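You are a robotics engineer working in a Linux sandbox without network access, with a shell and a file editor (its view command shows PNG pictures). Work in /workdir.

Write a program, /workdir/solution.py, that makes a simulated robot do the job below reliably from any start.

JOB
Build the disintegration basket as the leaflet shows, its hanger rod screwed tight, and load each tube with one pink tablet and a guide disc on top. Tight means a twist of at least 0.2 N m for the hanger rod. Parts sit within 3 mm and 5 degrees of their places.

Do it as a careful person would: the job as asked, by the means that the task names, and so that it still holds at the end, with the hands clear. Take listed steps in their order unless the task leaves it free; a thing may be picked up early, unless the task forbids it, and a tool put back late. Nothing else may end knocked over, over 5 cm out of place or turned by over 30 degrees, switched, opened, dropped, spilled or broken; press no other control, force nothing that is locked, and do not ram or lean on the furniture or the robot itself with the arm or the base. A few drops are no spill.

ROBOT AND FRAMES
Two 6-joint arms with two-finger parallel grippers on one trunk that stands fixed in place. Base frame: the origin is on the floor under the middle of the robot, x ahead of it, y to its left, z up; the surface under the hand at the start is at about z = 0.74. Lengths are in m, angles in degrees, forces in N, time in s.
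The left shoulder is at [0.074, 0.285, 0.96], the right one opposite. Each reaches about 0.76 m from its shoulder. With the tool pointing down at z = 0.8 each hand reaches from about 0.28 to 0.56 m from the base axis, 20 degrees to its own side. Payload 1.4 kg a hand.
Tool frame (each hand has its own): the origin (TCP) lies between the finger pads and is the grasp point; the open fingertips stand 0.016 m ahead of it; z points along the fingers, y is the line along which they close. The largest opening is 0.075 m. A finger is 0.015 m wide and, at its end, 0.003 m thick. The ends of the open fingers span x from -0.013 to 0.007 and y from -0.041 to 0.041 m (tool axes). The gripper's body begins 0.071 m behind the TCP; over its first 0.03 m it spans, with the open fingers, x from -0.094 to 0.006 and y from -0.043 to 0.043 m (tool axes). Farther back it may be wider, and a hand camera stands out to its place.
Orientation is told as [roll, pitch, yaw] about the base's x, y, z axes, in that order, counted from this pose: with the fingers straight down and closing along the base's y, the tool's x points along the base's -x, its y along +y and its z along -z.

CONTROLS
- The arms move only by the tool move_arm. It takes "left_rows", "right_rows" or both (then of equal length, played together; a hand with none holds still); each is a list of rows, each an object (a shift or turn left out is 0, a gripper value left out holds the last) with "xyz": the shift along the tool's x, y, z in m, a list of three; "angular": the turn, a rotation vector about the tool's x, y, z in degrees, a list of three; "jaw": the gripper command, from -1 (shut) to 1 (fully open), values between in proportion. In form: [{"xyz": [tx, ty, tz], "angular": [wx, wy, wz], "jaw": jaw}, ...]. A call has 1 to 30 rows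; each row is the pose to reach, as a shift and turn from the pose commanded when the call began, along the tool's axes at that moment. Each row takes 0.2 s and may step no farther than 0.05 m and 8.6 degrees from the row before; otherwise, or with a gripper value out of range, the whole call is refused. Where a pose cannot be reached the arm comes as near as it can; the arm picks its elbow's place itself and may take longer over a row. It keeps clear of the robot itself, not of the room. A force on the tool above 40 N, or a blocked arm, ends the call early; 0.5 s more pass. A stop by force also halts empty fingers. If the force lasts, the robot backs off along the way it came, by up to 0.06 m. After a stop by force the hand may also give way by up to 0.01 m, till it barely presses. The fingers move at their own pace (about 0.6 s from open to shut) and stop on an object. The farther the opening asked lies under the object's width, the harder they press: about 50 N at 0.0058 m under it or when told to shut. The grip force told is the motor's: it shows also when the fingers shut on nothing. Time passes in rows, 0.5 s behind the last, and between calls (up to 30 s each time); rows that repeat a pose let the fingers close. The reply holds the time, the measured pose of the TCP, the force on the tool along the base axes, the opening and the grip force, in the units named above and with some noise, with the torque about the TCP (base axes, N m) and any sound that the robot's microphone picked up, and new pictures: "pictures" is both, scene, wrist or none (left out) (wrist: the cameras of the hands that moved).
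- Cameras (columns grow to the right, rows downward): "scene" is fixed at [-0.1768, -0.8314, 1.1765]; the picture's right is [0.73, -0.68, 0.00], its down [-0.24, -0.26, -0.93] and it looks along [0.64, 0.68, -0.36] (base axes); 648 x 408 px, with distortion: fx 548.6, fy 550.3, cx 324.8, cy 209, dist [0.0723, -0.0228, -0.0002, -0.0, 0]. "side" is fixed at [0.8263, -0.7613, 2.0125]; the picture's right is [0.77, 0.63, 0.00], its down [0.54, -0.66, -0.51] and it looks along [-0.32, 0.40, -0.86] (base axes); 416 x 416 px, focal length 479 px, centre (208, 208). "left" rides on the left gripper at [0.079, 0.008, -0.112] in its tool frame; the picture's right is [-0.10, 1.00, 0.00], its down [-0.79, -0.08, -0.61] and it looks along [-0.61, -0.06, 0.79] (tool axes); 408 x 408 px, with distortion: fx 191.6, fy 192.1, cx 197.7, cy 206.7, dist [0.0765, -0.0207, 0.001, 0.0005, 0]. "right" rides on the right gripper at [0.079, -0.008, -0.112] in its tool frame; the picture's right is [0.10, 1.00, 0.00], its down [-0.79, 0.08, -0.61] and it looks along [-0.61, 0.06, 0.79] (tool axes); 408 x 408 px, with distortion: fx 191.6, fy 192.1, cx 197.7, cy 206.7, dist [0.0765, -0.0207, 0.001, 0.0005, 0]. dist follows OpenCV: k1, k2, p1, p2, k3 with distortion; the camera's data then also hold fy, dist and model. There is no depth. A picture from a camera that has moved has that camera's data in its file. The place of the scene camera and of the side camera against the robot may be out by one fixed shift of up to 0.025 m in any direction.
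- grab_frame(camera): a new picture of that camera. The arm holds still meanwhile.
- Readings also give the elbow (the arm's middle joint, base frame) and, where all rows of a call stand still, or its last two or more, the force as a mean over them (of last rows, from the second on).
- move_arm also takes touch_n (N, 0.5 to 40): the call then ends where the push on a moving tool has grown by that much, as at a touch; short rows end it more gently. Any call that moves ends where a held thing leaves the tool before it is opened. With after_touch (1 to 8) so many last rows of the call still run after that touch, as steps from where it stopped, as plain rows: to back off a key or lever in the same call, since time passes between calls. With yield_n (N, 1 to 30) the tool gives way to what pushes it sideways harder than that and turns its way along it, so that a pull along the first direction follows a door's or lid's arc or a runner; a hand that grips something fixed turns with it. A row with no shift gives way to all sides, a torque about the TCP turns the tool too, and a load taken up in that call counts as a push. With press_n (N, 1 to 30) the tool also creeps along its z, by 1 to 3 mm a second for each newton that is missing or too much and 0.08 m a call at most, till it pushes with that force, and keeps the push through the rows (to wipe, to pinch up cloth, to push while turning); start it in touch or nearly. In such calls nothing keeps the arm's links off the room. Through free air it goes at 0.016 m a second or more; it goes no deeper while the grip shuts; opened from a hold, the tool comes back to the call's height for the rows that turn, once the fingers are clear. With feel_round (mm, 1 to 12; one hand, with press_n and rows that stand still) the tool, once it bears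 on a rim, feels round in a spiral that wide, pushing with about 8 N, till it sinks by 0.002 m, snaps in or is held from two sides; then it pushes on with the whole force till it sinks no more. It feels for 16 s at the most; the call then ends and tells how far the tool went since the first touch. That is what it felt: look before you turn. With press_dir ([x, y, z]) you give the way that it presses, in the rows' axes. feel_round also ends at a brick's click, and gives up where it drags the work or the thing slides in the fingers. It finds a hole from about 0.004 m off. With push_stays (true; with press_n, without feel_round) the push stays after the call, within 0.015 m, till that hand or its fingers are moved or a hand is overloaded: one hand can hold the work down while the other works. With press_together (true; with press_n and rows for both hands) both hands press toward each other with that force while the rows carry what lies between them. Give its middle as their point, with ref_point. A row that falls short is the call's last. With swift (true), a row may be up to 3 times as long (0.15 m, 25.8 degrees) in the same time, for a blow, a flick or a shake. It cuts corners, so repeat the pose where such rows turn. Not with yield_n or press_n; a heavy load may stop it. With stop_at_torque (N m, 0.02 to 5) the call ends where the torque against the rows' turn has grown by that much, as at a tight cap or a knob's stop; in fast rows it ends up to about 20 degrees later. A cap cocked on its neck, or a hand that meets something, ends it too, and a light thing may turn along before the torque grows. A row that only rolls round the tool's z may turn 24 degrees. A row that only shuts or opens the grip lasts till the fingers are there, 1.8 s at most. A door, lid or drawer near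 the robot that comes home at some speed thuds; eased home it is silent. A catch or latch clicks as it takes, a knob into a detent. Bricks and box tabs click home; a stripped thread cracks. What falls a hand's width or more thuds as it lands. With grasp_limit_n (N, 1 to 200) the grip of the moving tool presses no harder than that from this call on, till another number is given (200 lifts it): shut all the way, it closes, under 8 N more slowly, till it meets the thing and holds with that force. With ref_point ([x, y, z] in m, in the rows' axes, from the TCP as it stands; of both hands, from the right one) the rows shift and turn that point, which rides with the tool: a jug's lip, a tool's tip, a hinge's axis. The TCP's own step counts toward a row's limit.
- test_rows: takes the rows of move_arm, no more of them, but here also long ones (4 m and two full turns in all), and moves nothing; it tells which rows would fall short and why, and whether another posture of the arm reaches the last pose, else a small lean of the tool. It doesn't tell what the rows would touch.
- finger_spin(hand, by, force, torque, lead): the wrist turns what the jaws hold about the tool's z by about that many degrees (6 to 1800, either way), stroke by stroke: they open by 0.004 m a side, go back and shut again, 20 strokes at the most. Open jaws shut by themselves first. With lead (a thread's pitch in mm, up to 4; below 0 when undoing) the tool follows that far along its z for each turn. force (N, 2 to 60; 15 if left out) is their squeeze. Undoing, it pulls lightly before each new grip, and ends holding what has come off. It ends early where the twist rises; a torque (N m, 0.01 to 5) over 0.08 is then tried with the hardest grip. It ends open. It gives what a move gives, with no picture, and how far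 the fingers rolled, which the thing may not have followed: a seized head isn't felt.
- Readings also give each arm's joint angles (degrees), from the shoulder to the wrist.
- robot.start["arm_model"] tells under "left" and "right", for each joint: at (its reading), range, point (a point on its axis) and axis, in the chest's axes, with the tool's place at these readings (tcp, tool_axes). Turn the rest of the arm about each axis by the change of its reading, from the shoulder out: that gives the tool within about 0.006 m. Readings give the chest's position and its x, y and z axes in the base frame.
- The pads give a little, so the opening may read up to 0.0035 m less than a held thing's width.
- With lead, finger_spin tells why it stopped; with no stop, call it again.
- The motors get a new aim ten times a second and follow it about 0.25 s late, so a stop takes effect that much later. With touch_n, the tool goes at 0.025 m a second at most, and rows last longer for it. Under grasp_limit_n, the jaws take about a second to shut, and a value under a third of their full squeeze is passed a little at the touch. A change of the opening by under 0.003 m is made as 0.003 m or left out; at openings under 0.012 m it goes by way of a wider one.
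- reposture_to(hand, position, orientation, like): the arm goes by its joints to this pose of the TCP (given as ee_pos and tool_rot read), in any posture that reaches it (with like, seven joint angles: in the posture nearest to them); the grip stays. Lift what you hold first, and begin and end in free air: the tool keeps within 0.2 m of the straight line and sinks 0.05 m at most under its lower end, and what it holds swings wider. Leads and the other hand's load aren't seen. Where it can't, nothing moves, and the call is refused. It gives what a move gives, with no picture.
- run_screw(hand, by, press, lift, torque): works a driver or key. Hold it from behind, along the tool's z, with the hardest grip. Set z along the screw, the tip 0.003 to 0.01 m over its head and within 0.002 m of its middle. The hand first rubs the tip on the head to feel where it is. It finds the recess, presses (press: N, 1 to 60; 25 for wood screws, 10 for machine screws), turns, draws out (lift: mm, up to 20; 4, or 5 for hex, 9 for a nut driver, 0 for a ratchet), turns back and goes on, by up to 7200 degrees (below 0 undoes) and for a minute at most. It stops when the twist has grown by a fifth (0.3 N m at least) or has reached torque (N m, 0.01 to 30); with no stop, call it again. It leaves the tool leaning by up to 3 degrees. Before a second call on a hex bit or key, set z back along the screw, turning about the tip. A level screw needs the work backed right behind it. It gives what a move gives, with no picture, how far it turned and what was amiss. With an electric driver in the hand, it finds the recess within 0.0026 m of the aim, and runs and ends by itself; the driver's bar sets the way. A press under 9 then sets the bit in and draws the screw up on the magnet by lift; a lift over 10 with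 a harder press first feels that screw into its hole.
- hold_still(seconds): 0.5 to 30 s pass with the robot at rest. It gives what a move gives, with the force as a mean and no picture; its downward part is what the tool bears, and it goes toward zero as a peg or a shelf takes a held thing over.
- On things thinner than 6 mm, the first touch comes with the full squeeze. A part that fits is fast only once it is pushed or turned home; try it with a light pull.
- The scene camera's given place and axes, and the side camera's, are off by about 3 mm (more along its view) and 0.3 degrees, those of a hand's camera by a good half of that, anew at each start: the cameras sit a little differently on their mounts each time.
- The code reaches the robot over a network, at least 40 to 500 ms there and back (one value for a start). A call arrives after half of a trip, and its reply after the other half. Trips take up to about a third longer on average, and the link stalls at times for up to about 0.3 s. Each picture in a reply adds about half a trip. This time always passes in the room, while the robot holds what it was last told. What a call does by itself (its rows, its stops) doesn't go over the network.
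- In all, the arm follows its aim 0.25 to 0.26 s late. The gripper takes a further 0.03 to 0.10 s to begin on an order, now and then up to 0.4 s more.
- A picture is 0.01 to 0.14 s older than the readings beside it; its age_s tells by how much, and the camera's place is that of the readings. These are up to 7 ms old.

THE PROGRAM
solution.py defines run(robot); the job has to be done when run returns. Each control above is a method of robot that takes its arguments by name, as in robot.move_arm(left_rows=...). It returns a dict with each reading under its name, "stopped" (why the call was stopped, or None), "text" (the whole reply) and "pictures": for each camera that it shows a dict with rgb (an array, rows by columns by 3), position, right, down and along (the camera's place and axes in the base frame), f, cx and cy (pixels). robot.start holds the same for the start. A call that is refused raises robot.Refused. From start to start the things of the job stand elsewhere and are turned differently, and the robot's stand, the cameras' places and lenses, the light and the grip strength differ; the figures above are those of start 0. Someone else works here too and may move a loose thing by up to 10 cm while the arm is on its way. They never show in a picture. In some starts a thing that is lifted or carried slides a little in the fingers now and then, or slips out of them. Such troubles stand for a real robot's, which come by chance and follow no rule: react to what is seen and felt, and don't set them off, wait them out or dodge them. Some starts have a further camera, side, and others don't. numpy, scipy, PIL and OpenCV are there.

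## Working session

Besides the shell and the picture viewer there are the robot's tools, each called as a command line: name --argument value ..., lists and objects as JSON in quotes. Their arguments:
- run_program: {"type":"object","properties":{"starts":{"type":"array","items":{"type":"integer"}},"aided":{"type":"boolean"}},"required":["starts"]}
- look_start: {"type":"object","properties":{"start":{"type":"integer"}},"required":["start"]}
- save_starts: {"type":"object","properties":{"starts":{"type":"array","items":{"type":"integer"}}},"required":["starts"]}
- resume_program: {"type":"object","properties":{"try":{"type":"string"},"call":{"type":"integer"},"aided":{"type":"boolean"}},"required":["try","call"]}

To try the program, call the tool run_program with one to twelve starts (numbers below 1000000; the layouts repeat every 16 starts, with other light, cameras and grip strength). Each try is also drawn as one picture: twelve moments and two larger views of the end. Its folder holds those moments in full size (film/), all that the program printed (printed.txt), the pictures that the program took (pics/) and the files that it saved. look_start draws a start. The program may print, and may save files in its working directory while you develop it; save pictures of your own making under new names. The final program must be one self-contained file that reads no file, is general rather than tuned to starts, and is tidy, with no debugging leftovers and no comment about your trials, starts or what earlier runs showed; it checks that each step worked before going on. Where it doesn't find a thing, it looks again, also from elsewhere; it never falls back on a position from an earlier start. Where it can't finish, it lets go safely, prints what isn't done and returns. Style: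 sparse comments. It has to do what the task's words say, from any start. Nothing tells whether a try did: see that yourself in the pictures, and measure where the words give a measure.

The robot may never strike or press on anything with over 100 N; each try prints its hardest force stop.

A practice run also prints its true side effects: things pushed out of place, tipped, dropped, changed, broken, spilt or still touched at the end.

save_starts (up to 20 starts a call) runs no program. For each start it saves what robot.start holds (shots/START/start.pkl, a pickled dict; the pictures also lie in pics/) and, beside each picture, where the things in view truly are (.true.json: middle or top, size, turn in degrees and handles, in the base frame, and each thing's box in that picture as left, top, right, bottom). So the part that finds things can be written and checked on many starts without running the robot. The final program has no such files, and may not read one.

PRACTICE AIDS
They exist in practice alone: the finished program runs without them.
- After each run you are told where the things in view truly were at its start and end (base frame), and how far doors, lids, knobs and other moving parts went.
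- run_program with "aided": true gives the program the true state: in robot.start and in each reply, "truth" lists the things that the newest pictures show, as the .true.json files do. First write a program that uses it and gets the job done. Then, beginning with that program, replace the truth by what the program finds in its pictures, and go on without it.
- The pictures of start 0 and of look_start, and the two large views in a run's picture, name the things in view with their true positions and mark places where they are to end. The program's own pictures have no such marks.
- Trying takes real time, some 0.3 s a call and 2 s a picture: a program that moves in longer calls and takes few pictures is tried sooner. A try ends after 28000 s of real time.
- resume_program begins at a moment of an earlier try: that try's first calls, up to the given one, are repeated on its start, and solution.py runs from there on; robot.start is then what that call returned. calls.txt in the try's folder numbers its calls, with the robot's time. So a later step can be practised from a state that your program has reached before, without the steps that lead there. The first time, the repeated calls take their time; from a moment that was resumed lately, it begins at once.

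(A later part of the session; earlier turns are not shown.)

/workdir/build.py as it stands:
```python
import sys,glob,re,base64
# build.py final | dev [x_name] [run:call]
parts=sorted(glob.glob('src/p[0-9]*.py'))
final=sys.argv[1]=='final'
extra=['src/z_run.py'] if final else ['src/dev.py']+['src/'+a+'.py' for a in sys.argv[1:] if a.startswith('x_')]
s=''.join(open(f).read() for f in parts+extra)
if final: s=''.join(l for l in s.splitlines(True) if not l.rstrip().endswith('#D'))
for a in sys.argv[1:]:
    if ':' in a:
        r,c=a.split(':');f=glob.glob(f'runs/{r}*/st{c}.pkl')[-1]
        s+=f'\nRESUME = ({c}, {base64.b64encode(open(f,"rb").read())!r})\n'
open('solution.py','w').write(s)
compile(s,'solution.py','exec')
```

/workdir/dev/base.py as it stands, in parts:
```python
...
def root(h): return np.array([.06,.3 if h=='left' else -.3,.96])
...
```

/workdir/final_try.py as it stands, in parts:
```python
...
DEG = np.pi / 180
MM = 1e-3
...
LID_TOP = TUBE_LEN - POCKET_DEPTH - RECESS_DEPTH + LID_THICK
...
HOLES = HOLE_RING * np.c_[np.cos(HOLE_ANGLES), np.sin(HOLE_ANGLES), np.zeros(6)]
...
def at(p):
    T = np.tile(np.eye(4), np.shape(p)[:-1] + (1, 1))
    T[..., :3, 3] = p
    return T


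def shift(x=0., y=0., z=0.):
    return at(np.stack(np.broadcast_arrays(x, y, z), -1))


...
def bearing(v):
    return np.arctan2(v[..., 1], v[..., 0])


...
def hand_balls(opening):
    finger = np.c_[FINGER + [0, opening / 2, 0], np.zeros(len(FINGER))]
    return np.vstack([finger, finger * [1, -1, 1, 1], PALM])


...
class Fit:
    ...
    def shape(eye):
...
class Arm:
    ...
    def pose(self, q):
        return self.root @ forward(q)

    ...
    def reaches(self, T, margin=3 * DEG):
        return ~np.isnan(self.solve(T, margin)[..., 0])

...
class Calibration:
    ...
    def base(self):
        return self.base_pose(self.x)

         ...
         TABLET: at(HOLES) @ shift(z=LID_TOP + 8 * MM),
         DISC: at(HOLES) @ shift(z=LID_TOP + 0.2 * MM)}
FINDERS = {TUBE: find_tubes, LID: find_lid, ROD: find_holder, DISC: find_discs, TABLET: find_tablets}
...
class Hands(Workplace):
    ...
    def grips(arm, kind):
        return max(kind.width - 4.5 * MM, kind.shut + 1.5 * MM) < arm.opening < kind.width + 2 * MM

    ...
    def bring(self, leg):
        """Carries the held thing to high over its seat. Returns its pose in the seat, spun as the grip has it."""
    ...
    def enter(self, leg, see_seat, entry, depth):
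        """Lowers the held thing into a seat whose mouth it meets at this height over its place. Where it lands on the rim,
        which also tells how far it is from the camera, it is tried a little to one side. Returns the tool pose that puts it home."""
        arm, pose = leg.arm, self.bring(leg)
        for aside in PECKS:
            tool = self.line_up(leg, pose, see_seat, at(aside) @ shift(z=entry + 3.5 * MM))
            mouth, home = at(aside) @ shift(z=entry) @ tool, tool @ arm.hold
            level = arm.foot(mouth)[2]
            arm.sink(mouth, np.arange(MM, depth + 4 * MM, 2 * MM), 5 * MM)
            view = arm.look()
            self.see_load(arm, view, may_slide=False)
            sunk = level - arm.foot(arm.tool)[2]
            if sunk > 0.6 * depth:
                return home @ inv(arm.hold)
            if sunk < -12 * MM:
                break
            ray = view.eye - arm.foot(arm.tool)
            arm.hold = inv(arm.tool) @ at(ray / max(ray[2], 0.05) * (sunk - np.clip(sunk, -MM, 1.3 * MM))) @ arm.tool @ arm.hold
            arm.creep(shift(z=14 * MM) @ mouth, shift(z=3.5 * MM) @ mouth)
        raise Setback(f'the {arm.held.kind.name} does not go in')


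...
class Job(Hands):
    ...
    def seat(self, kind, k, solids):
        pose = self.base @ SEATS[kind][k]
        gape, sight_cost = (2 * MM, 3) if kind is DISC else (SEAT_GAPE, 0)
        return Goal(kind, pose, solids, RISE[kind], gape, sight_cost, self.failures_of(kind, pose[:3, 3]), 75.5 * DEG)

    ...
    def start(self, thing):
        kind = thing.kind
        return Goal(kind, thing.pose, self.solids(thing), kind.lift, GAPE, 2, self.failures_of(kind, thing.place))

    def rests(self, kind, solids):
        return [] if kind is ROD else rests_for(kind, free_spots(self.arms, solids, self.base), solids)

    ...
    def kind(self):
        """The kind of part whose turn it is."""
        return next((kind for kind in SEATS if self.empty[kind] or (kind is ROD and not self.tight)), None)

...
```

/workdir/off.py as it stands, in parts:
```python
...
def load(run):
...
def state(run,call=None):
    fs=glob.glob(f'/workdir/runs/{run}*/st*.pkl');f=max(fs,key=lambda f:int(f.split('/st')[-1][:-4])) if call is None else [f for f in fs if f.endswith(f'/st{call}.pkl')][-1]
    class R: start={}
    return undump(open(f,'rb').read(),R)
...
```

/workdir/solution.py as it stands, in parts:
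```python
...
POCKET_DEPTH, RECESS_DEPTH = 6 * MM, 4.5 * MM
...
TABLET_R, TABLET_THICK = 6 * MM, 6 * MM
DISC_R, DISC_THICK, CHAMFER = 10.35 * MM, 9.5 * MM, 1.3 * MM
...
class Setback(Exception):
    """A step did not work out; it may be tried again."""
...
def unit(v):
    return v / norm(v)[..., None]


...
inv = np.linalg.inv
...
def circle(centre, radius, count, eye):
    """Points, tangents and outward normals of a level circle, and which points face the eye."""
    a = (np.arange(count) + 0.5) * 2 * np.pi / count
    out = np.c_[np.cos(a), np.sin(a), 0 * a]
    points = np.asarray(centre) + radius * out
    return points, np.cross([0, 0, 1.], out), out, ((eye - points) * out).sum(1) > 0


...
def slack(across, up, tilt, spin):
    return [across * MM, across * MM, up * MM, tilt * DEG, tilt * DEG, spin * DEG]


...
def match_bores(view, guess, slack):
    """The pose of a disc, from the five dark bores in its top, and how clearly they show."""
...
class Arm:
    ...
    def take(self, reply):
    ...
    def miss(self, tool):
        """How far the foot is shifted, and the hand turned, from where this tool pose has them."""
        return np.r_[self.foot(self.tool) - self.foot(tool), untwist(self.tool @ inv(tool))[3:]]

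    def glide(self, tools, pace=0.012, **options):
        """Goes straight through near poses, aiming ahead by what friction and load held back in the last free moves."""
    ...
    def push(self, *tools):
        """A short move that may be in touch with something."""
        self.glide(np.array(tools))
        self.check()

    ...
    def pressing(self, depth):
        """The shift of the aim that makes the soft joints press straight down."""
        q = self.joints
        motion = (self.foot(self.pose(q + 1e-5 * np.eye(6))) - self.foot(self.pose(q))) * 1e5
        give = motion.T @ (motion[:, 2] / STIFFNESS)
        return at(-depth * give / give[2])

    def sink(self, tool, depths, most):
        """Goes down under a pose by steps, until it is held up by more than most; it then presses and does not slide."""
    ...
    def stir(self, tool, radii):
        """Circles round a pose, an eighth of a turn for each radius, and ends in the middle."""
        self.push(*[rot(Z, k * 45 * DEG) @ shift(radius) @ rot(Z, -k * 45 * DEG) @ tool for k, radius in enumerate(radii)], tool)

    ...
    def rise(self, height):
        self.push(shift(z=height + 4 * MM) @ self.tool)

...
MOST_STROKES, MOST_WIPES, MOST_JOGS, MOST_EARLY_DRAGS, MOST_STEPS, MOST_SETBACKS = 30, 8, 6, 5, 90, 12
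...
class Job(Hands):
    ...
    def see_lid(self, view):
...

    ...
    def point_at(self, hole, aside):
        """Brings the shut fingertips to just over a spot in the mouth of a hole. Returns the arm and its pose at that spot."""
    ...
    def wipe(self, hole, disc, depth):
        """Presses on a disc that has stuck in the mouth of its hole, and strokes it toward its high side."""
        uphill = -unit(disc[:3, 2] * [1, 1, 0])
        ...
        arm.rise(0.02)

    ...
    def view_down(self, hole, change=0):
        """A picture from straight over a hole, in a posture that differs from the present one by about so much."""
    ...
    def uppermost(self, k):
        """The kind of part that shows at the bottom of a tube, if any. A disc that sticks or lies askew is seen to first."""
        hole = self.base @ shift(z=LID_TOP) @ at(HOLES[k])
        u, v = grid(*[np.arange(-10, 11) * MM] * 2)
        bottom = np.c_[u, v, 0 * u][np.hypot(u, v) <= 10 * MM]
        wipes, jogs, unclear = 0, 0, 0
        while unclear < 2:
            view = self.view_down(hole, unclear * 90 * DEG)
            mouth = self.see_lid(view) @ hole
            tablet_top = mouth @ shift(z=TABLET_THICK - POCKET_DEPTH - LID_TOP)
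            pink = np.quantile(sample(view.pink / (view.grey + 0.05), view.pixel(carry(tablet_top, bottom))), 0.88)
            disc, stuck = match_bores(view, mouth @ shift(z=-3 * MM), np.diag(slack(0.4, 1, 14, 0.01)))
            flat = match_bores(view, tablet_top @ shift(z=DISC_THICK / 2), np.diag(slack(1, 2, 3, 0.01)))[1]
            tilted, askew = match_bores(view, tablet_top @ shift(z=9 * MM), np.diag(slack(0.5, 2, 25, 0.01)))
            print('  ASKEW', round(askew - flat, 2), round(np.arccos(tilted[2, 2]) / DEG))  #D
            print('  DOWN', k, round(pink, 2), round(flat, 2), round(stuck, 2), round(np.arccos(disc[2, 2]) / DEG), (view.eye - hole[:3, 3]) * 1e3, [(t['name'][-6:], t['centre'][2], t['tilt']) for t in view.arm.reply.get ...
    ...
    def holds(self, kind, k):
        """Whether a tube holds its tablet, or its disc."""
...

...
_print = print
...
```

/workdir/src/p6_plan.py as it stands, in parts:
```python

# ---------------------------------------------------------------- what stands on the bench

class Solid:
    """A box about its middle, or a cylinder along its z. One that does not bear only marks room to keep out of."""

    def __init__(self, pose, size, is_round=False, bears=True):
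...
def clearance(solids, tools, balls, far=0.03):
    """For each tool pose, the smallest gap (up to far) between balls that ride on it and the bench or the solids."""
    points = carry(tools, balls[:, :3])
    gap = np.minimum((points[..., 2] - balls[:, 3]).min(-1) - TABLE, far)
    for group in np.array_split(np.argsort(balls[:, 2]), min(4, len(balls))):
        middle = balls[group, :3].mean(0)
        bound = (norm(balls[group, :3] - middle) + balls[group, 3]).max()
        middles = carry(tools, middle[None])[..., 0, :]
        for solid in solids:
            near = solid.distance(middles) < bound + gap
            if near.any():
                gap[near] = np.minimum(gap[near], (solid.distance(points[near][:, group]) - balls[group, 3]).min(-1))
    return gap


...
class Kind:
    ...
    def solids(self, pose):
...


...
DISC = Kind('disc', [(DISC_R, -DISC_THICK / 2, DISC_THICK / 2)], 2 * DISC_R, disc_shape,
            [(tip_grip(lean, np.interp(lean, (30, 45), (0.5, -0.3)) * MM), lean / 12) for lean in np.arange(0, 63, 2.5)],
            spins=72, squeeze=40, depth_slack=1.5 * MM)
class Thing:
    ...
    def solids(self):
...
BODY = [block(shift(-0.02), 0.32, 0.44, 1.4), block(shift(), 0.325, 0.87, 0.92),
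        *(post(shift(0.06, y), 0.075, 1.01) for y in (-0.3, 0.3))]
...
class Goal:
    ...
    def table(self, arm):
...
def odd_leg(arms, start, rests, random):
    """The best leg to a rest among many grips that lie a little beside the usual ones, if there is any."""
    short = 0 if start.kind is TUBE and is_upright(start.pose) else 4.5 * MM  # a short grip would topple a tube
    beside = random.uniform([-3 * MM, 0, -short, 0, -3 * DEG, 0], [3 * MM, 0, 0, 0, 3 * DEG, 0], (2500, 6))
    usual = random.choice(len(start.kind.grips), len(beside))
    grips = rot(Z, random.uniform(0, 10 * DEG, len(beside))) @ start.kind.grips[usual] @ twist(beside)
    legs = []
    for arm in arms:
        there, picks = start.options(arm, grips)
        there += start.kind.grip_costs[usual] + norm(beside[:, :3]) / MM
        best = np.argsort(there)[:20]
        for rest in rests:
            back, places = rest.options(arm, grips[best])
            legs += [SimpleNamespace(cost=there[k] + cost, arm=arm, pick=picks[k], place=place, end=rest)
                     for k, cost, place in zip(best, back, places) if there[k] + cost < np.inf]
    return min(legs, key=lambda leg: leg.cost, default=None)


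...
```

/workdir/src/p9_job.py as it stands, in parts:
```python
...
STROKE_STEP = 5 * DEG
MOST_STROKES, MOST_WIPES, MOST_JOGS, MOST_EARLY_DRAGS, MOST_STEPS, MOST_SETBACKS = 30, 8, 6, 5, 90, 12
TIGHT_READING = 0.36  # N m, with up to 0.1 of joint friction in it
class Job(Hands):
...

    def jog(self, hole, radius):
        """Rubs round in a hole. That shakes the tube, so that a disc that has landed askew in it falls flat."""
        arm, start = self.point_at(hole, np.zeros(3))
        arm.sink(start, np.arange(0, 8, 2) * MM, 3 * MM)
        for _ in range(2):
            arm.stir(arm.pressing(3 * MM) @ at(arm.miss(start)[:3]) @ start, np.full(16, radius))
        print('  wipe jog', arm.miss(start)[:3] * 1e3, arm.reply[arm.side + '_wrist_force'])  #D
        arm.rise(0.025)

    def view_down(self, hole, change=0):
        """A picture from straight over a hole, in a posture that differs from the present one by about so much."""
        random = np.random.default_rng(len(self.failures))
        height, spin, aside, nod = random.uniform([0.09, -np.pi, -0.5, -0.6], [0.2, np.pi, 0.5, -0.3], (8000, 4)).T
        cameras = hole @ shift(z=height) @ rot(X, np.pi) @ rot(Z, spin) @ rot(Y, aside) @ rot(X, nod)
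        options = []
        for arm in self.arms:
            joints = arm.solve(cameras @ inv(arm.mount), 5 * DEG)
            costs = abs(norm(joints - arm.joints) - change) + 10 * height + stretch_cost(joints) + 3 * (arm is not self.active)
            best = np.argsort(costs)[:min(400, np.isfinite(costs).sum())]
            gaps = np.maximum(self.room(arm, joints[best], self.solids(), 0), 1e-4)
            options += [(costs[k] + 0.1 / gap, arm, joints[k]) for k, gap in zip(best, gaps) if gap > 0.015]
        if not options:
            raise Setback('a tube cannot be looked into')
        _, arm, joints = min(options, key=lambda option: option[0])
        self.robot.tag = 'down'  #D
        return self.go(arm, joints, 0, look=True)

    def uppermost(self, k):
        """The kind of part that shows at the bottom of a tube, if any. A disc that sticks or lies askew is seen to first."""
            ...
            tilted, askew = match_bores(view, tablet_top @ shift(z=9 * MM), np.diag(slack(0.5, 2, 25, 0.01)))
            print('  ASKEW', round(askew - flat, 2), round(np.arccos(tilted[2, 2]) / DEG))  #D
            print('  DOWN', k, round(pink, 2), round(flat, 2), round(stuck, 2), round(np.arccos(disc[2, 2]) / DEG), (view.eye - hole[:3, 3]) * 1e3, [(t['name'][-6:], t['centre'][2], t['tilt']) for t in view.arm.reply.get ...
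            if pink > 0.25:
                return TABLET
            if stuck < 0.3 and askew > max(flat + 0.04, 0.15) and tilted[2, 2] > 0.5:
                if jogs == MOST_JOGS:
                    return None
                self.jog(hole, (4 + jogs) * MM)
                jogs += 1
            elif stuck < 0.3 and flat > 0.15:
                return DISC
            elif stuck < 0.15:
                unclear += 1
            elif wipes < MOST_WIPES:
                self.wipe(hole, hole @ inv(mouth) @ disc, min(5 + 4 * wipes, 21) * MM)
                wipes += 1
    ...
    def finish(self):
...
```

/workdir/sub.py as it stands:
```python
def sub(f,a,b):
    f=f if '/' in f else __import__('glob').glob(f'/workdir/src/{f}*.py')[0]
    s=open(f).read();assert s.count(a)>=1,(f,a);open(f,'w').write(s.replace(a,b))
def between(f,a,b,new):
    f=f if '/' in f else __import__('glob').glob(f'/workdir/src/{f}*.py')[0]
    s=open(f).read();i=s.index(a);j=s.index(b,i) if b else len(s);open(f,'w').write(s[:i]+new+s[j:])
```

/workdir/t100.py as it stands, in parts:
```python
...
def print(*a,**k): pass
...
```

```bash
cd /workdir; grep -E "^DISC|DOWN|wipe|eased|ASKEW" runs/057_start155/dbg.txt | grep -B4 -A2 "wipe jog" | cut -c1-130; cat > t126.py <<'E'
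from off import *
import pickle,resource
d=pickle.load(open(glob.glob('runs/057_start160/log.pkl')[0],'rb'));L=d['log']
print([i for i,(n,kw,r) in enumerate(L) if i>820 and kw.get('tag')=='down' and r.get('pictures')]);del d,L
job=state('057_start159',1102)
print(job.empty[DISC],[(t.kind.name,(t.place*1e3).round(),round(t.merit,2)) for t in job.loose], job.base[:3,3])
S=job.solids()
for k in job.empty[DISC]:
    s=job.seat(DISC,k,S);print(k,[s.table(a)[0].round(0) for a in job.arms])
for t in job.loose:
    s=job.start(t);print([s.table(a)[0].round(0) for a in job.arms][1])
print(resource.getrusage(0).ru_maxrss//1024)
E
python t126.py; free -m | head -2; dmesg 2>/dev/null | tail -3
```

```text
DISC 4 [ 397.43 -426.84  758.88] ('right', 9.1, True, 15, 15) call 811
  eased [ 0.21 -0.96 -4.01] 0.0 [(527, -76, 843, 0)]
  ASKEW 0.17 53
  DOWN 4 0.03 0.02 0.01 42 [-2.01  2.28 93.86] [('e disc', 0.776, 53)]
  wipe jog [-1.88 -1.5  -8.02] [2.3, -0.1, 1.2]
  ASKEW 0.17 51
  DOWN 4 0.04 0.01 0.01 54 [ -3.33   1.62 142.  ] [('e disc', 0.776, 50)]
  wipe jog [1.54 1.13 0.44] [4.9, 1.5, 1.0]
  ASKEW 0.18 47
  DOWN 4 0.04 0.01 0.01 50 [ -2.13   2.14 143.49] [('e disc', 0.776, 48)]
  wipe jog [ -3.42  -2.15 -12.37] [1.4, -0.3, 0.7]
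  ASKEW 0.2 40
  DOWN 4 0.04 0.03 0.01 42 [ -3.33   2.57 143.9 ] [('e disc', 0.776, 40)]
  wipe jog [ 0.61  0.04 -5.23] [0.7, -0.4, 0.4]
  ASKEW -0.0 12
  DOWN 4 0.04 0.25 0.07 43 [ -3.74   1.51 141.85] [('e disc', 0.771, 0)]
[852, 861, 862, 877, 892, 906, 921, 938, 954]
[0, 1, 5] [('disc', array([ 368., -225.,  759.]), np.float64(0.99)), ('disc', array([ 350., -267.,  759.]), np.float64(0.97)), ('disc', array([ 430., -340.,  745.]), np.float64(1.0))] [ 0.6  -0.04  0.77]
0 [array([inf, inf, inf, inf, inf, inf, inf, inf, inf, inf, inf, inf, inf, inf, inf, inf, inf, inf, inf, inf, inf, inf, inf, inf, inf, inf]), array([inf, inf, inf, inf, inf, inf, inf, inf, inf, inf, inf, inf, inf, inf, inf, inf, inf, inf, inf, inf, inf, inf, inf, inf, inf, inf])]
1 [array([inf, inf, inf, inf, inf, inf, inf, inf, inf, inf, inf, inf, inf, inf, inf, inf, inf, inf, inf, inf, inf, inf, inf, inf, inf, inf]), array([inf, inf, inf, inf, inf, inf, inf, inf, inf, inf, inf, inf, inf, 37., inf, inf, inf, inf, inf, inf, inf, inf, inf, inf, inf, inf])]
5 [array([inf, inf, inf, inf, inf, inf, inf, inf, inf, inf, inf, inf, inf, inf, inf, inf, inf, inf, inf, inf, inf, inf, inf, inf, inf, inf]), array([inf, inf, inf, inf, inf, inf, inf, inf, inf, inf, inf, inf, inf, inf, inf, inf, inf, inf, inf, inf, inf, inf, inf, inf, inf, inf])]
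[ 2.  2.  2.  2.  2.  2.  2.  2.  2.  2.  2.  2.  2.  2.  2.  2.  3.  3.  3.  4.  4.  4.  5.  6.  8. inf]
[ 2.  2.  2.  2.  2.  2.  2.  2.  2.  2.  2.  2.  2.  2.  2.  3.  3.  3.  4.  4.  4.  5.  5.  7.  9. inf]
[ 2.  2.  2.  2.  2.  2.  2.  2.  2.  2.  2.  2.  2.  2.  2.  2.  3.  3.  3.  4.  5.  7.  8. inf inf inf]
221
               total        used        free      shared  buff/cache   available
Mem:            3984         402        3308          13         525        3582
```

```bash
cd /workdir; for r in 052_start127 050_start127 057_start159 053_start149 057_start157; do echo $r; grep -hE "^DISC|^TABLET" runs/$r/dbg.txt | awk '{printf "%s%s %s %s %s | ", substr($1,1,1),$2,$(NF-6),$(NF-5),$(NF-2)} END{print ""}'; done; cat > t127.py <<'E'
from off import *
for run,call in(('057_start159',1102),('052_start127',None)):
  job=state(run,call);S=[s for s in job.solids()]
  print(run,job.base[:3,3]*1e3,bearing(job.base[:3,0])/DEG,[a.root[:3,3]*1e3 for a in job.arms],[(a.offset/DEG).round(1) for a in job.arms])
  for k in (0,1,5):
    g=job.seat(DISC,k,S)
    for arm in job.arms:
        tools=g.pose@DISC.turns[None]@DISC.grips[:,None];sh=tools.shape[:2];T=tools.reshape(-1,4,4)
        r0=arm.reaches(T);r1=arm.reaches(shift(z=g.rise)@T)&r0
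        r2=arm.reaches(T,0)&arm.reaches(shift(z=.02)@T,0)
        hand=hand_balls(DISC.width+g.gape);c=np.full(len(T),-1.);c[r2]=clearance(S+BODY+DISC.solids(g.pose),T[r2],hand,.005)
        print(k,arm.side,'reach',r0.sum(),r1.sum(),r2.sum(),'best gap by lean',[(int(l),round(x*1e3,1)) for l,x in zip(np.arange(0,63,2.5),np.where(r1,c,-1).reshape(sh).max(1)) if x>-.004][:14],'|',[(int(l),round(x*1e3,1)) for l,x in zip(np.arange(0,63,2.5),c.reshape(sh).max(1)) if x>0][:8])
E
python t127.py | sed 's/np.float64//g' | cut -c1-330
```

```text
052_start127
T3 ('right', 5.3, 30) | T4 ('right', 6.3, 35) | T2 ('right', 6.5, 35) | T1 ('right', 7.0, 35) | T0 ('left', 9.5, 50) | T5 ('right', 13.2, 50) | D3 ('right', 7.1, 30) | D2 ('right', 8.6, 32) | D1 ('left', 12.0, 43) | D1 ('left', 12.0, 43) | D4 ('right', 12.4, 32) | D4 ('right', 12.6, 32) | D0 ('left', 17.5, 48) | D5 ('right', 24.0, 52) | 
050_start127

057_start159
T3 ('right', 5.5, 30) | T4 ('right', 6.5, 35) | T2 ('right', 6.6, 35) | T1 ('right', 7.3, 40) | T0 ('left', 9.8, 50) | T5 ('right', 13.3, 50) | D3 ('right', 7.5, 30) | D2 ('right', 9.0, 32) | D4 ('right', 12.3, 32) | D0 [ 332.8 None | D0 368.01 -224.6 None | 
053_start149
T2 ('right', 4.6, 30) | T3 ('right', 5.1, 30) | T1 ('right', 5.2, 30) | T0 ('right', 5.6, 30) | T4 ('right', 7.7, 35) | T5 714. -256.19 None | T5 ('right', 5.8, 30) | D2 ('right', 6.7, 30) | D1 ('right', 8.1, 30) | D3 ('right', 9.4, 32) | D5 ('right', 10.3, 30) | D0 ('right', 11.5, 30) | D4 ('right', 12.4, 32) | 
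057_start157
T1 ('left', 4.8, 30) | T0 ('left', 5.3, 30) | T2 ('left', 5.5, 30) | T3 ('right', 9.9, 45) | T4 ('right', 11.8, 50) | T5 ('left', 15.4, 50) | D1 ('left', 7.9, 32) | D2 ('right', 9.8, 32) | D0 ('left', 12.8, 32) | D3 ('right', 3.8, 0) | D4 ('left', 10.4, 30) | D3 ('right', 4.0, 0) | D3 ('left', 11.5, 30) | D5 ('right', 3.8, 0) | D5 ('left', 12.6, 30) | 
057_start159 [601.73 -44.69 766.  ] -45.42018244695879 [array([ 56.89, 300.02, 960.36]), array([  63.52, -300.22,  959.35])] [array([-0.3,  0. , -0.5, -2.6, -0.6,  0.6]), array([ 0.1, -0. , -0.1, -0.5,  1.1,  2.4])]
0 left reach 146 127 138 best gap by lean [(45, (-0.1)), (47, (-0.1)), (50, (-0.1)), (52, (-0.1)), (55, (-0.1)), (57, (-0.1)), (60, (-0.1)), (62, (-0.1))] | [(42, (0.0))]
0 right reach 217 192 202 best gap by lean [(37, (-0.4)), (40, (0.2)), (42, (-1.0)), (45, (-1.3)), (47, (-1.5)), (50, (-1.6)), (52, (-1.6)), (55, (-1.5)), (57, (-1.2)), (60, (-1.4)), (62, (-0.6))] | [(37, (0.3)), (40, (0.2))]
1 left reach 224 200 206 best gap by lean [(37, (-0.3)), (40, (0.2)), (42, (0.0)), (45, (-0.1)), (47, (-0.1)), (50, (-0.1)), (52, (-0.1)), (55, (-0.1)), (57, (-0.1)), (60, (-0.1)), (62, (-0.1))] | [(37, (0.3)), (40, (0.2)), (42, (0.0))]
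1 right reach 284 253 267 best gap by lean [(32, (0.6)), (35, (0.4)), (37, (0.3)), (40, (0.2)), (42, (0.0)), (45, (-0.1)), (47, (-0.1)), (50, (-0.1)), (52, (-0.1)), (55, (-0.1)), (57, (-0.1)), (60, (-0.1)), (62, (-0.1))] | [(32, (0.6)), (35, (0.4)), (37, (0.3)), (40, (0.2)), (42, (0.0))]
5 left reach 97 81 91 best gap by lean [(50, (-1.6)), (52, (-1.6)), (55, (-1.6)), (57, (-1.5)), (60, (-1.6)), (62, (-1.6))] | []
5 right reach 230 206 217 best gap by lean [(40, (-1.6)), (42, (-1.1)), (45, (-0.1)), (47, (-0.1)), (50, (-0.1)), (52, (-0.1)), (55, (-0.1)), (57, (-0.1)), (60, (-0.1)), (62, (-0.1))] | []
052_start127 [601.97 -44.95 766.  ] -45.397709484339394 [array([ 56.05, 299.03, 959.78]), array([  63.75, -299.24,  959.24])] [array([-0.3,  0.1, -0.5, -2.6, -0.6,  0.5]), array([ 0.1,  0.3, -0.2, -0.5,  1.1,  2.2])]
0 left reach 143 127 138 best gap by lean [(45, (-0.1)), (47, (-0.1)), (50, (-0.1)), (52, (-0.1)), (55, (-0.1)), (57, (-0.1)), (60, (-0.1)), (62, (-0.1))] | [(42, (0.0))]
0 right reach 219 194 203 best gap by lean [(37, (-0.4)), (40, (0.2)), (42, (-1.0)), (45, (-1.3)), (47, (-1.5)), (50, (-1.6)), (52, (-1.6)), (55, (-1.5)), (57, (-1.2)), (60, (-0.8)), (62, (-0.6))] | [(37, (0.3)), (40, (0.2))]
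1 left reach 224 199 205 best gap by lean [(37, (-0.3)), (40, (0.2)), (42, (0.0)), (45, (-0.1)), (47, (-0.1)), (50, (-0.1)), (52, (-0.1)), (55, (-0.1)), (57, (-0.1)), (60, (-0.1)), (62, (-0.1))] | [(37, (0.3)), (40, (0.2)), (42, (0.0))]
1 right reach 287 254 267 best gap by lean [(32, (0.6)), (35, (0.4)), (37, (0.3)), (40, (0.2)), (42, (0.0)), (45, (-0.1)), (47, (-0.1)), (50, (-0.1)), (52, (-0.1)), (55, (-0.1)), (57, (-0.1)), (60, (-0.1)), (62, (-0.1))] | [(32, (0.6)), (35, (0.4)), (37, (0.3)), (40, (0.2)), (42, (0.0))]
5 left reach 96 80 89 best gap by lean [(50, (-1.6)), (52, (-1.6)), (55, (-1.6)), (57, (-1.5)), (60, (-1.6)), (62, (-1.6))] | []
5 right reach 233 206 220 best gap by lean [(40, (-1.6)), (42, (-1.1)), (45, (-0.1)), (47, (-0.1)), (50, (-0.1)), (52, (-0.1)), (55, (-0.1)), (57, (-0.1)), (60, (-0.1)), (62, (-0.1))] | [(42, (0.0))]
```

```bash
cd /workdir; cat > t128.py <<'E'
from off import *
import resource,time
job=state('057_start159',1102);th=job.loose[0];st=job.start(th)
t=time.time();leg=odd_leg(job.arms,st,job.rests(DISC,st.solids),np.random.default_rng(3))
print(leg.cost,time.time()-t,resource.getrusage(0).ru_maxrss//1024,len(hand_balls(.03)))
S=job.solids()
for k in job.empty[DISC]:
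    s=job.seat(DISC,k,S);print(k,[(round(float(c.min()),1),c.argmin()*2.5) for c in (s.table(a)[0]+DISC.grip_costs for a in job.arms)])
E
python t128.py; cat > e.py <<'E'
from sub import *
sub('p6','''and the bench or the solids."""
    points =''','''and the bench or the solids."""
    if tools.size > 16 * BATCH:
        parts = np.array_split(tools.reshape(-1, 4, 4), tools.size // (16 * BATCH) + 1)
        return np.concatenate([clearance(solids, part, balls, far) for part in parts]).reshape(tools.shape[:-2])
    points =''')
sub('p6','''# ---------------------------------------------------------------- what stands on the bench
''','''# ---------------------------------------------------------------- what stands on the bench

BATCH = 2000  # poses that are checked at a time

''')
sub('p6','''    beside = random.uniform([-3 * MM, 0, -short, 0, -3 * DEG, 0], [3 * MM, 0, 0, 0, 3 * DEG, 0], (2500, 6))''','''    count = min(2500, 180000 // len(start.kind.turns))
    beside = random.uniform([-3 * MM, 0, -short, 0, -3 * DEG, 0], [3 * MM, 0, 0, 0, 3 * DEG, 0], (count, 6))''')
sub('p7','DISC: at(HOLES) @ shift(z=LID_TOP + 0.2 * MM)}','DISC: at(HOLES) @ shift(z=LID_TOP + MM)}')
sub('p9','arm, pose = leg.arm, self.bring(leg)\n        away','arm, pose = leg.arm, shift(z=-0.8 * MM) @ self.bring(leg)\n        away')
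E
python e.py; python t128.py
```

```text
3.620974177136219 22.28531527519226 254 449
0 [(14.1, np.float64(47.5)), (inf, np.float64(0.0))]
1 [(9.3, np.float64(42.5)), (10.9, np.float64(37.5))]
5 [(inf, np.float64(0.0)), (17.2, np.float64(55.0))]bash: 19338 Killed                     python t128.py
```

```bash
cd /workdir; cat > src/x_jig.py <<'E'


def main(job):
    robot = job.robot
    for arm in job.arms:
        arm.take(robot.start); arm.aim = arm.reading; arm.aim_in_doubt = True; arm.held = None
    job.loose = []
    k = 0
    hole = job.base @ shift(z=LID_TOP) @ at(HOLES[k])
    def state(name):
        view = job.view_down(hole)
        mouth = job.see_lid(view) @ hole
        top = mouth @ shift(z=TABLET_THICK - POCKET_DEPTH - LID_TOP)
        flat = match_bores(view, top @ shift(z=DISC_THICK / 2), np.diag(slack(1, 2, 3, 0.01)))[1]
        p, tilted = match_bores(view, top @ shift(z=9 * MM), np.diag(slack(0.5, 2, 25, 0.01)))
        _print(name, robot.n, round(flat, 2), round(tilted, 2), round(np.arccos(p[2, 2]) / DEG), p[:2, 2])
        return tilted - flat > 0.04, p
    askew, p = state('start')
    for style in STYLES:
        arm, start = job.point_at(hole, np.zeros(3))
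        arm.sink(start, np.arange(0, 12, 2) * MM, 4 * MM)
        name, radius, reps = style
        out = []
        for _ in range(reps):
            mid = arm.pressing(4 * MM) @ shift(z=arm.miss(start)[2]) @ start
            way = unit(p[:3, 2] * [1, 1, 0]); across = np.cross([0, 0, 1], way)
            if name == 'circle': arm.stir(mid, np.full(16, radius * MM))
            if name == 'line': arm.push(*[at(s * radius * MM * way) @ mid for s in (1, 1, -1, -1) * 3], mid)
            if name == 'across': arm.push(*[at(s * radius * MM * across) @ mid for s in (1, 1, -1, -1) * 3], mid)
            if name == 'fast':
                arm.glide(np.array([at(s * radius * MM * way) @ mid for s in (1, -1) * 9] + [mid]), pace=0.045)
            out.append((arm.miss(start)[:3] * 1e3).round().astype(int).tolist())
        _print('   ', out, arm.reply[arm.side + '_wrist_force'])
        arm.rise(0.03)
        askew, p = state(str(style))
        if not askew: break


STYLES = [('circle', 10, 3), ('line', 10, 3), ('across', 10, 3), ('fast', 10, 3), ('circle', 15, 3), ('line', 15, 3), ('fast', 15, 3)]
E
python build.py dev x_jig 057_start160:820; sed -i 's/^RESUME = (820,/RESUME = (862,/' solution.py
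```

```text
(no output)
```

resume_program --try "057_start160" --call 862

```text
start 160: the program ran to its end; ended at 1778 s after 60 calls; force stops 0; side effects: none; picture: runs/058_start160/film.png
truly, at the start (base frame, m): basket tube middle [0.68, 0.086, 0.779], turned 146.0 degrees; guide disc middle [0.542, -0.288, 0.759], turned -98.0 degrees; basket tube middle [0.439, -0.025, 0.779], turned 42.0 degrees; pink test tablet middle [0.368, -0.539, 0.743], turned -32.0 degrees; guide disc middle [0.536, -0.334, 0.759], turned -98.0 degrees; basket tube middle [0.34, -0.152, 0.779], turned 23.0 degrees; pink test tablet middle [0.504, -0.211, 0.743], turned -119.0 degrees; guide disc middle [0.529, -0.379, 0.759], turned -98.0 degrees; basket tube middle [0.628, 0.224, 0.779], turned -88.0 degrees; pink test tablet middle [0.573, -0.21, 0.743], turned 88.0 degrees; guide disc middle [0.523, -0.425, 0.759], turned -98.0 degrees; basket tube middle [0.448, 0.175, 0.753], turned -107.0 degrees; pink test tablet middle [0.404, -0.155, 0.743], turned 12.0 degrees; guide disc middle [0.517, -0.47, 0.759], turned -98.0 degrees; basket tube middle [0.554, 0.061, 0.787], turned 120.0 degrees; pink test tablet middle [0.652, -0.202, 0.743], turned 77.0 degrees
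truly, at the end (base frame, m): basket tube middle [0.55, -0.079, 0.799], turned 155.0 degrees; guide disc middle [0.55, -0.14, 0.771], turned -9.0 degrees; basket tube middle [0.576, -0.094, 0.799], turned 60.0 degrees; guide disc middle [0.523, -0.124, 0.771], turned -69.0 degrees; basket tube middle [0.577, -0.125, 0.799], turned 11.0 degrees; pink test tablet middle [0.552, -0.14, 0.763], turned -138.0 degrees; guide disc middle [0.523, -0.094, 0.771], turned -111.0 degrees; basket tube middle [0.523, -0.094, 0.799], turned -147.0 degrees; guide disc middle [0.577, -0.094, 0.771], turned -52.0 degrees; basket tube middle [0.55, -0.141, 0.799], turned 131.0 degrees; pink test tablet middle [0.525, -0.124, 0.763], turned 20.0 degrees; guide disc middle [0.577, -0.125, 0.771], turned -98.0 degrees; basket tube middle [0.523, -0.125, 0.799], turned 99.0 degrees; guide disc middle [0.551, -0.079, 0.771], turned -23.0 degrees; top plate middle [0.55, -0.109, 0.845], turned -30.0 degrees; hanger rod middle [0.55, -0.11, 0.83], turned -108.0 degrees
start 863 0.1 0.19 61 [0.75 0.46]
    [[-3, -1, -14], [-2, 1, -17], [-2, 2, -18]] [2.3, 1.5, 2.3]
('circle', 10, 3) 884 0.05 0.22 55 [0.69 0.44]
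    [[-1, 0, -12], [-2, 0, -16], [-2, 0, -17]] [-4.0, -2.6, -0.2]
('line', 10, 3) 905 0.03 0.29 44 [0.58 0.38]
    [[-1, 0, -12], [-1, 0, -14], [-1, 1, -15]] [-7.1, -2.8, -0.6]
('across', 10, 3) 922 0.43 0.43 12 [ 0.2  -0.01]
```

```bash
cd /workdir; cat > e.py <<'E'
from sub import *
between('p9','    def jog(self, hole, radius):','    def view_down(','''    def jog(self, hole):
        """Rattles the fingertips in a hole. That shakes the tube, and a disc that has landed askew in it slides flat."""
        arm, start = self.point_at(hole, np.zeros(3))
        arm.sink(start, np.arange(0, 12, 2) * MM, 4 * MM)
        for way in circle((0, 0, 0), 10 * MM, 8, 0)[0][:4]:
            middle = arm.pressing(4 * MM) @ shift(z=arm.miss(start)[2]) @ start
            arm.push(*[at(side * way) @ middle for side in (1, 1, -1, -1) * 3], middle)
        print('  wipe jog', arm.miss(start)[:3] * 1e3, arm.reply[arm.side + '_wrist_force'])  #D
        arm.rise(0.03)

''')
sub('p9','self.jog(hole, (4 + jogs) * MM)','self.jog(hole)')
sub('p9','= 30, 8, 6, 5, 90, 12','= 30, 8, 10, 5, 90, 12')
E
grep -q "def jog(self, hole):" src/p9_job.py || python e.py; grep -n -A10 "def jog" src/p9_job.py; grep -n -A6 "^def circle" src/p*.py; grep -n -A34 "def uppermost" src/p9_job.py | grep -v "#D" | tail -24; cat > src/x_jig.py <<'E'


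def main(job):
    for arm in job.arms:
        arm.take(job.robot.start); arm.aim = arm.reading; arm.aim_in_doubt = True; arm.held = None
    job.loose = []
    _print(getattr(job.uppermost(0), 'name', None))
    job.finish()
E
python build.py dev x_jig 057_start160:820; sed -i 's/^RESUME = (820,/RESUME = (862,/' solution.py
```

```text
300:    def jog(self, hole):
301-        """Rattles the fingertips in a hole. That shakes the tube, and a disc that has landed askew in it slides flat."""
302-        arm, start = self.point_at(hole, np.zeros(3))
303-        arm.sink(start, np.arange(0, 12, 2) * MM, 4 * MM)
304-        for way in circle((0, 0, 0), 10 * MM, 8, 0)[0][:4]:
305-            middle = arm.pressing(4 * MM) @ shift(z=arm.miss(start)[2]) @ start
306-            arm.push(*[at(side * way) @ middle for side in (1, 1, -1, -1) * 3], middle)
307-        print('  wipe jog', arm.miss(start)[:3] * 1e3, arm.reply[arm.side + '_wrist_force'])  #D
308-        arm.rise(0.03)
309-
310-    def view_down(self, hole, change=0):
src/p2_view.py:124:def circle(centre, radius, count, eye):
src/p2_view.py-125-    """Points, tangents and outward normals of a level circle, and which points face the eye."""
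src/p2_view.py-126-    a = (np.arange(count) + 0.5) * 2 * np.pi / count
src/p2_view.py-127-    out = np.c_[np.cos(a), np.sin(a), 0 * a]
src/p2_view.py-128-    points = np.asarray(centre) + radius * out
src/p2_view.py-129-    return points, np.cross([0, 0, 1.], out), out, ((eye - points) * out).sum(1) > 0
src/p2_view.py-130-
337-            tablet_top = mouth @ shift(z=TABLET_THICK - POCKET_DEPTH - LID_TOP)
338-            pink = np.quantile(sample(view.pink / (view.grey + 0.05), view.pixel(carry(tablet_top, bottom))), 0.88)
339-            disc, stuck = match_bores(view, mouth @ shift(z=-3 * MM), np.diag(slack(0.4, 1, 14, 0.01)))
340-            flat = match_bores(view, tablet_top @ shift(z=DISC_THICK / 2), np.diag(slack(1, 2, 3, 0.01)))[1]
341-            tilted, askew = match_bores(view, tablet_top @ shift(z=9 * MM), np.diag(slack(0.5, 2, 25, 0.01)))
344-            if pink > 0.25:
345-                return TABLET
346-            if stuck < 0.3 and askew > max(flat + 0.04, 0.15) and tilted[2, 2] > 0.5:
347-                if jogs == MOST_JOGS:
348-                    return None
349-                self.jog(hole)
350-                jogs += 1
351-            elif stuck < 0.3 and flat > 0.15:
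352-                return DISC
353-            elif stuck < 0.15:
354-                unclear += 1
355-            elif wipes < MOST_WIPES:
356-                self.wipe(hole, hole @ inv(mouth) @ disc, min(5 + 4 * wipes, 21) * MM)
357-                wipes += 1
358-            else:
359-                raise Setback('a disc sticks in its hole')
360-
361-    def holds(self, kind, k):
362-        """Whether a tube holds its tablet, or its disc."""
```

```bash
cd /workdir; cat > e.py <<'E'
from sub import *
between('p9',"            if stuck < 0.3 and askew > max(flat","    def holds(",'''            if stuck < 0.3 and flat > max(askew - 0.04, 0.15):
                return DISC
            if stuck > 0.15:
                if wipes == MOST_WIPES:
                    raise Setback('a disc sticks in its hole')
                self.wipe(hole, hole @ inv(mouth) @ disc, min(5 + 4 * wipes, 21) * MM)
                wipes += 1
            elif self.kind is DISC and jogs < MOST_JOGS:
                self.jog(hole)
                jogs += 1
            else:
                unclear += 1

''')
sub('p9',"view = self.view_down(hole, unclear * 90 * DEG)","view = self.view_down(hole, (unclear + jogs) % 2 * 90 * DEG)")
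sub('p9',"""            tilted, askew = match_bores(view, tablet_top @ shift(z=9 * MM), np.diag(slack(0.5, 2, 25, 0.01)))
            print('  ASKEW', round(askew - flat, 2), round(np.arccos(tilted[2, 2]) / DEG))  #D""","""            askew = match_bores(view, tablet_top @ shift(z=9 * MM), np.diag(slack(0.5, 2, 25, 0.01)))[1]
            print('  ASKEW', round(askew - flat, 2))  #D""")
E
python e.py; python build.py dev x_jig 057_start160:820; sed -i 's/^RESUME = (820,/RESUME = (862,/' solution.py
```

```text
(no output)
```

resume_program --try "057_start160" --call 862

```text
start 160: the program ran to its end; ended at 1759 s after 46 calls; force stops 0; side effects: none; picture: runs/059_start160/film.png
truly, at the start (base frame, m): basket tube middle [0.68, 0.086, 0.779], turned 146.0 degrees; guide disc middle [0.542, -0.288, 0.759], turned -98.0 degrees; basket tube middle [0.439, -0.025, 0.779], turned 42.0 degrees; pink test tablet middle [0.368, -0.539, 0.743], turned -32.0 degrees; guide disc middle [0.536, -0.334, 0.759], turned -98.0 degrees; basket tube middle [0.34, -0.152, 0.779], turned 23.0 degrees; pink test tablet middle [0.504, -0.211, 0.743], turned -119.0 degrees; guide disc middle [0.529, -0.379, 0.759], turned -98.0 degrees; basket tube middle [0.628, 0.224, 0.779], turned -88.0 degrees; pink test tablet middle [0.573, -0.21, 0.743], turned 88.0 degrees; guide disc middle [0.523, -0.425, 0.759], turned -98.0 degrees; basket tube middle [0.448, 0.175, 0.753], turned -107.0 degrees; pink test tablet middle [0.404, -0.155, 0.743], turned 12.0 degrees; guide disc middle [0.517, -0.47, 0.759], turned -98.0 degrees; basket tube middle [0.554, 0.061, 0.787], turned 120.0 degrees; pink test tablet middle [0.652, -0.202, 0.743], turned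 77.0 degrees
truly, at the end (base frame, m): basket tube middle [0.55, -0.079, 0.799], turned 155.0 degrees; guide disc middle [0.55, -0.14, 0.771], turned -9.0 degrees; basket tube middle [0.576, -0.094, 0.799], turned 60.0 degrees; guide disc middle [0.523, -0.124, 0.771], turned -69.0 degrees; basket tube middle [0.577, -0.125, 0.799], turned 11.0 degrees; guide disc middle [0.523, -0.094, 0.771], turned -111.0 degrees; basket tube middle [0.523, -0.094, 0.799], turned -147.0 degrees; guide disc middle [0.577, -0.094, 0.771], turned -52.0 degrees; basket tube middle [0.55, -0.141, 0.799], turned 131.0 degrees; guide disc middle [0.577, -0.125, 0.771], turned -98.0 degrees; basket tube middle [0.523, -0.125, 0.799], turned 99.0 degrees; guide disc middle [0.55, -0.079, 0.771], turned -16.0 degrees; top plate middle [0.55, -0.109, 0.845], turned -30.0 degrees; hanger rod middle [0.55, -0.11, 0.83], turned -108.0 degrees; collection cup middle [0.4, 0.426, 0.746], turned -90.0 degrees; collection cup middle [0.4, 0.498, 0.746], turned -90.0 degrees
disc
```

```bash
cd /workdir; grep -E "DOWN|wipe|ASKEW" $(ls -d runs/* | tail -1)/dbg.txt | cut -c1-100; python build.py dev
```

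```text
  ASKEW 0.1
  DOWN 0 0.04 0.08 0.02 50 [  0.08  -1.46 101.25] []
  wipe jog [ -0.75   0.8  -17.64] [1.0, 0.4, 2.3]
  ASKEW 0.15
  DOWN 0 0.01 0.05 0.01 35 [ -0.77   1.3  107.96] []
  wipe jog [ -1.18   1.14 -18.02] [2.6, 0.6, 2.8]
  ASKEW -0.0
  DOWN 0 0.01 0.4 0.01 38 [ -0.77   0.4  106.56] []
```

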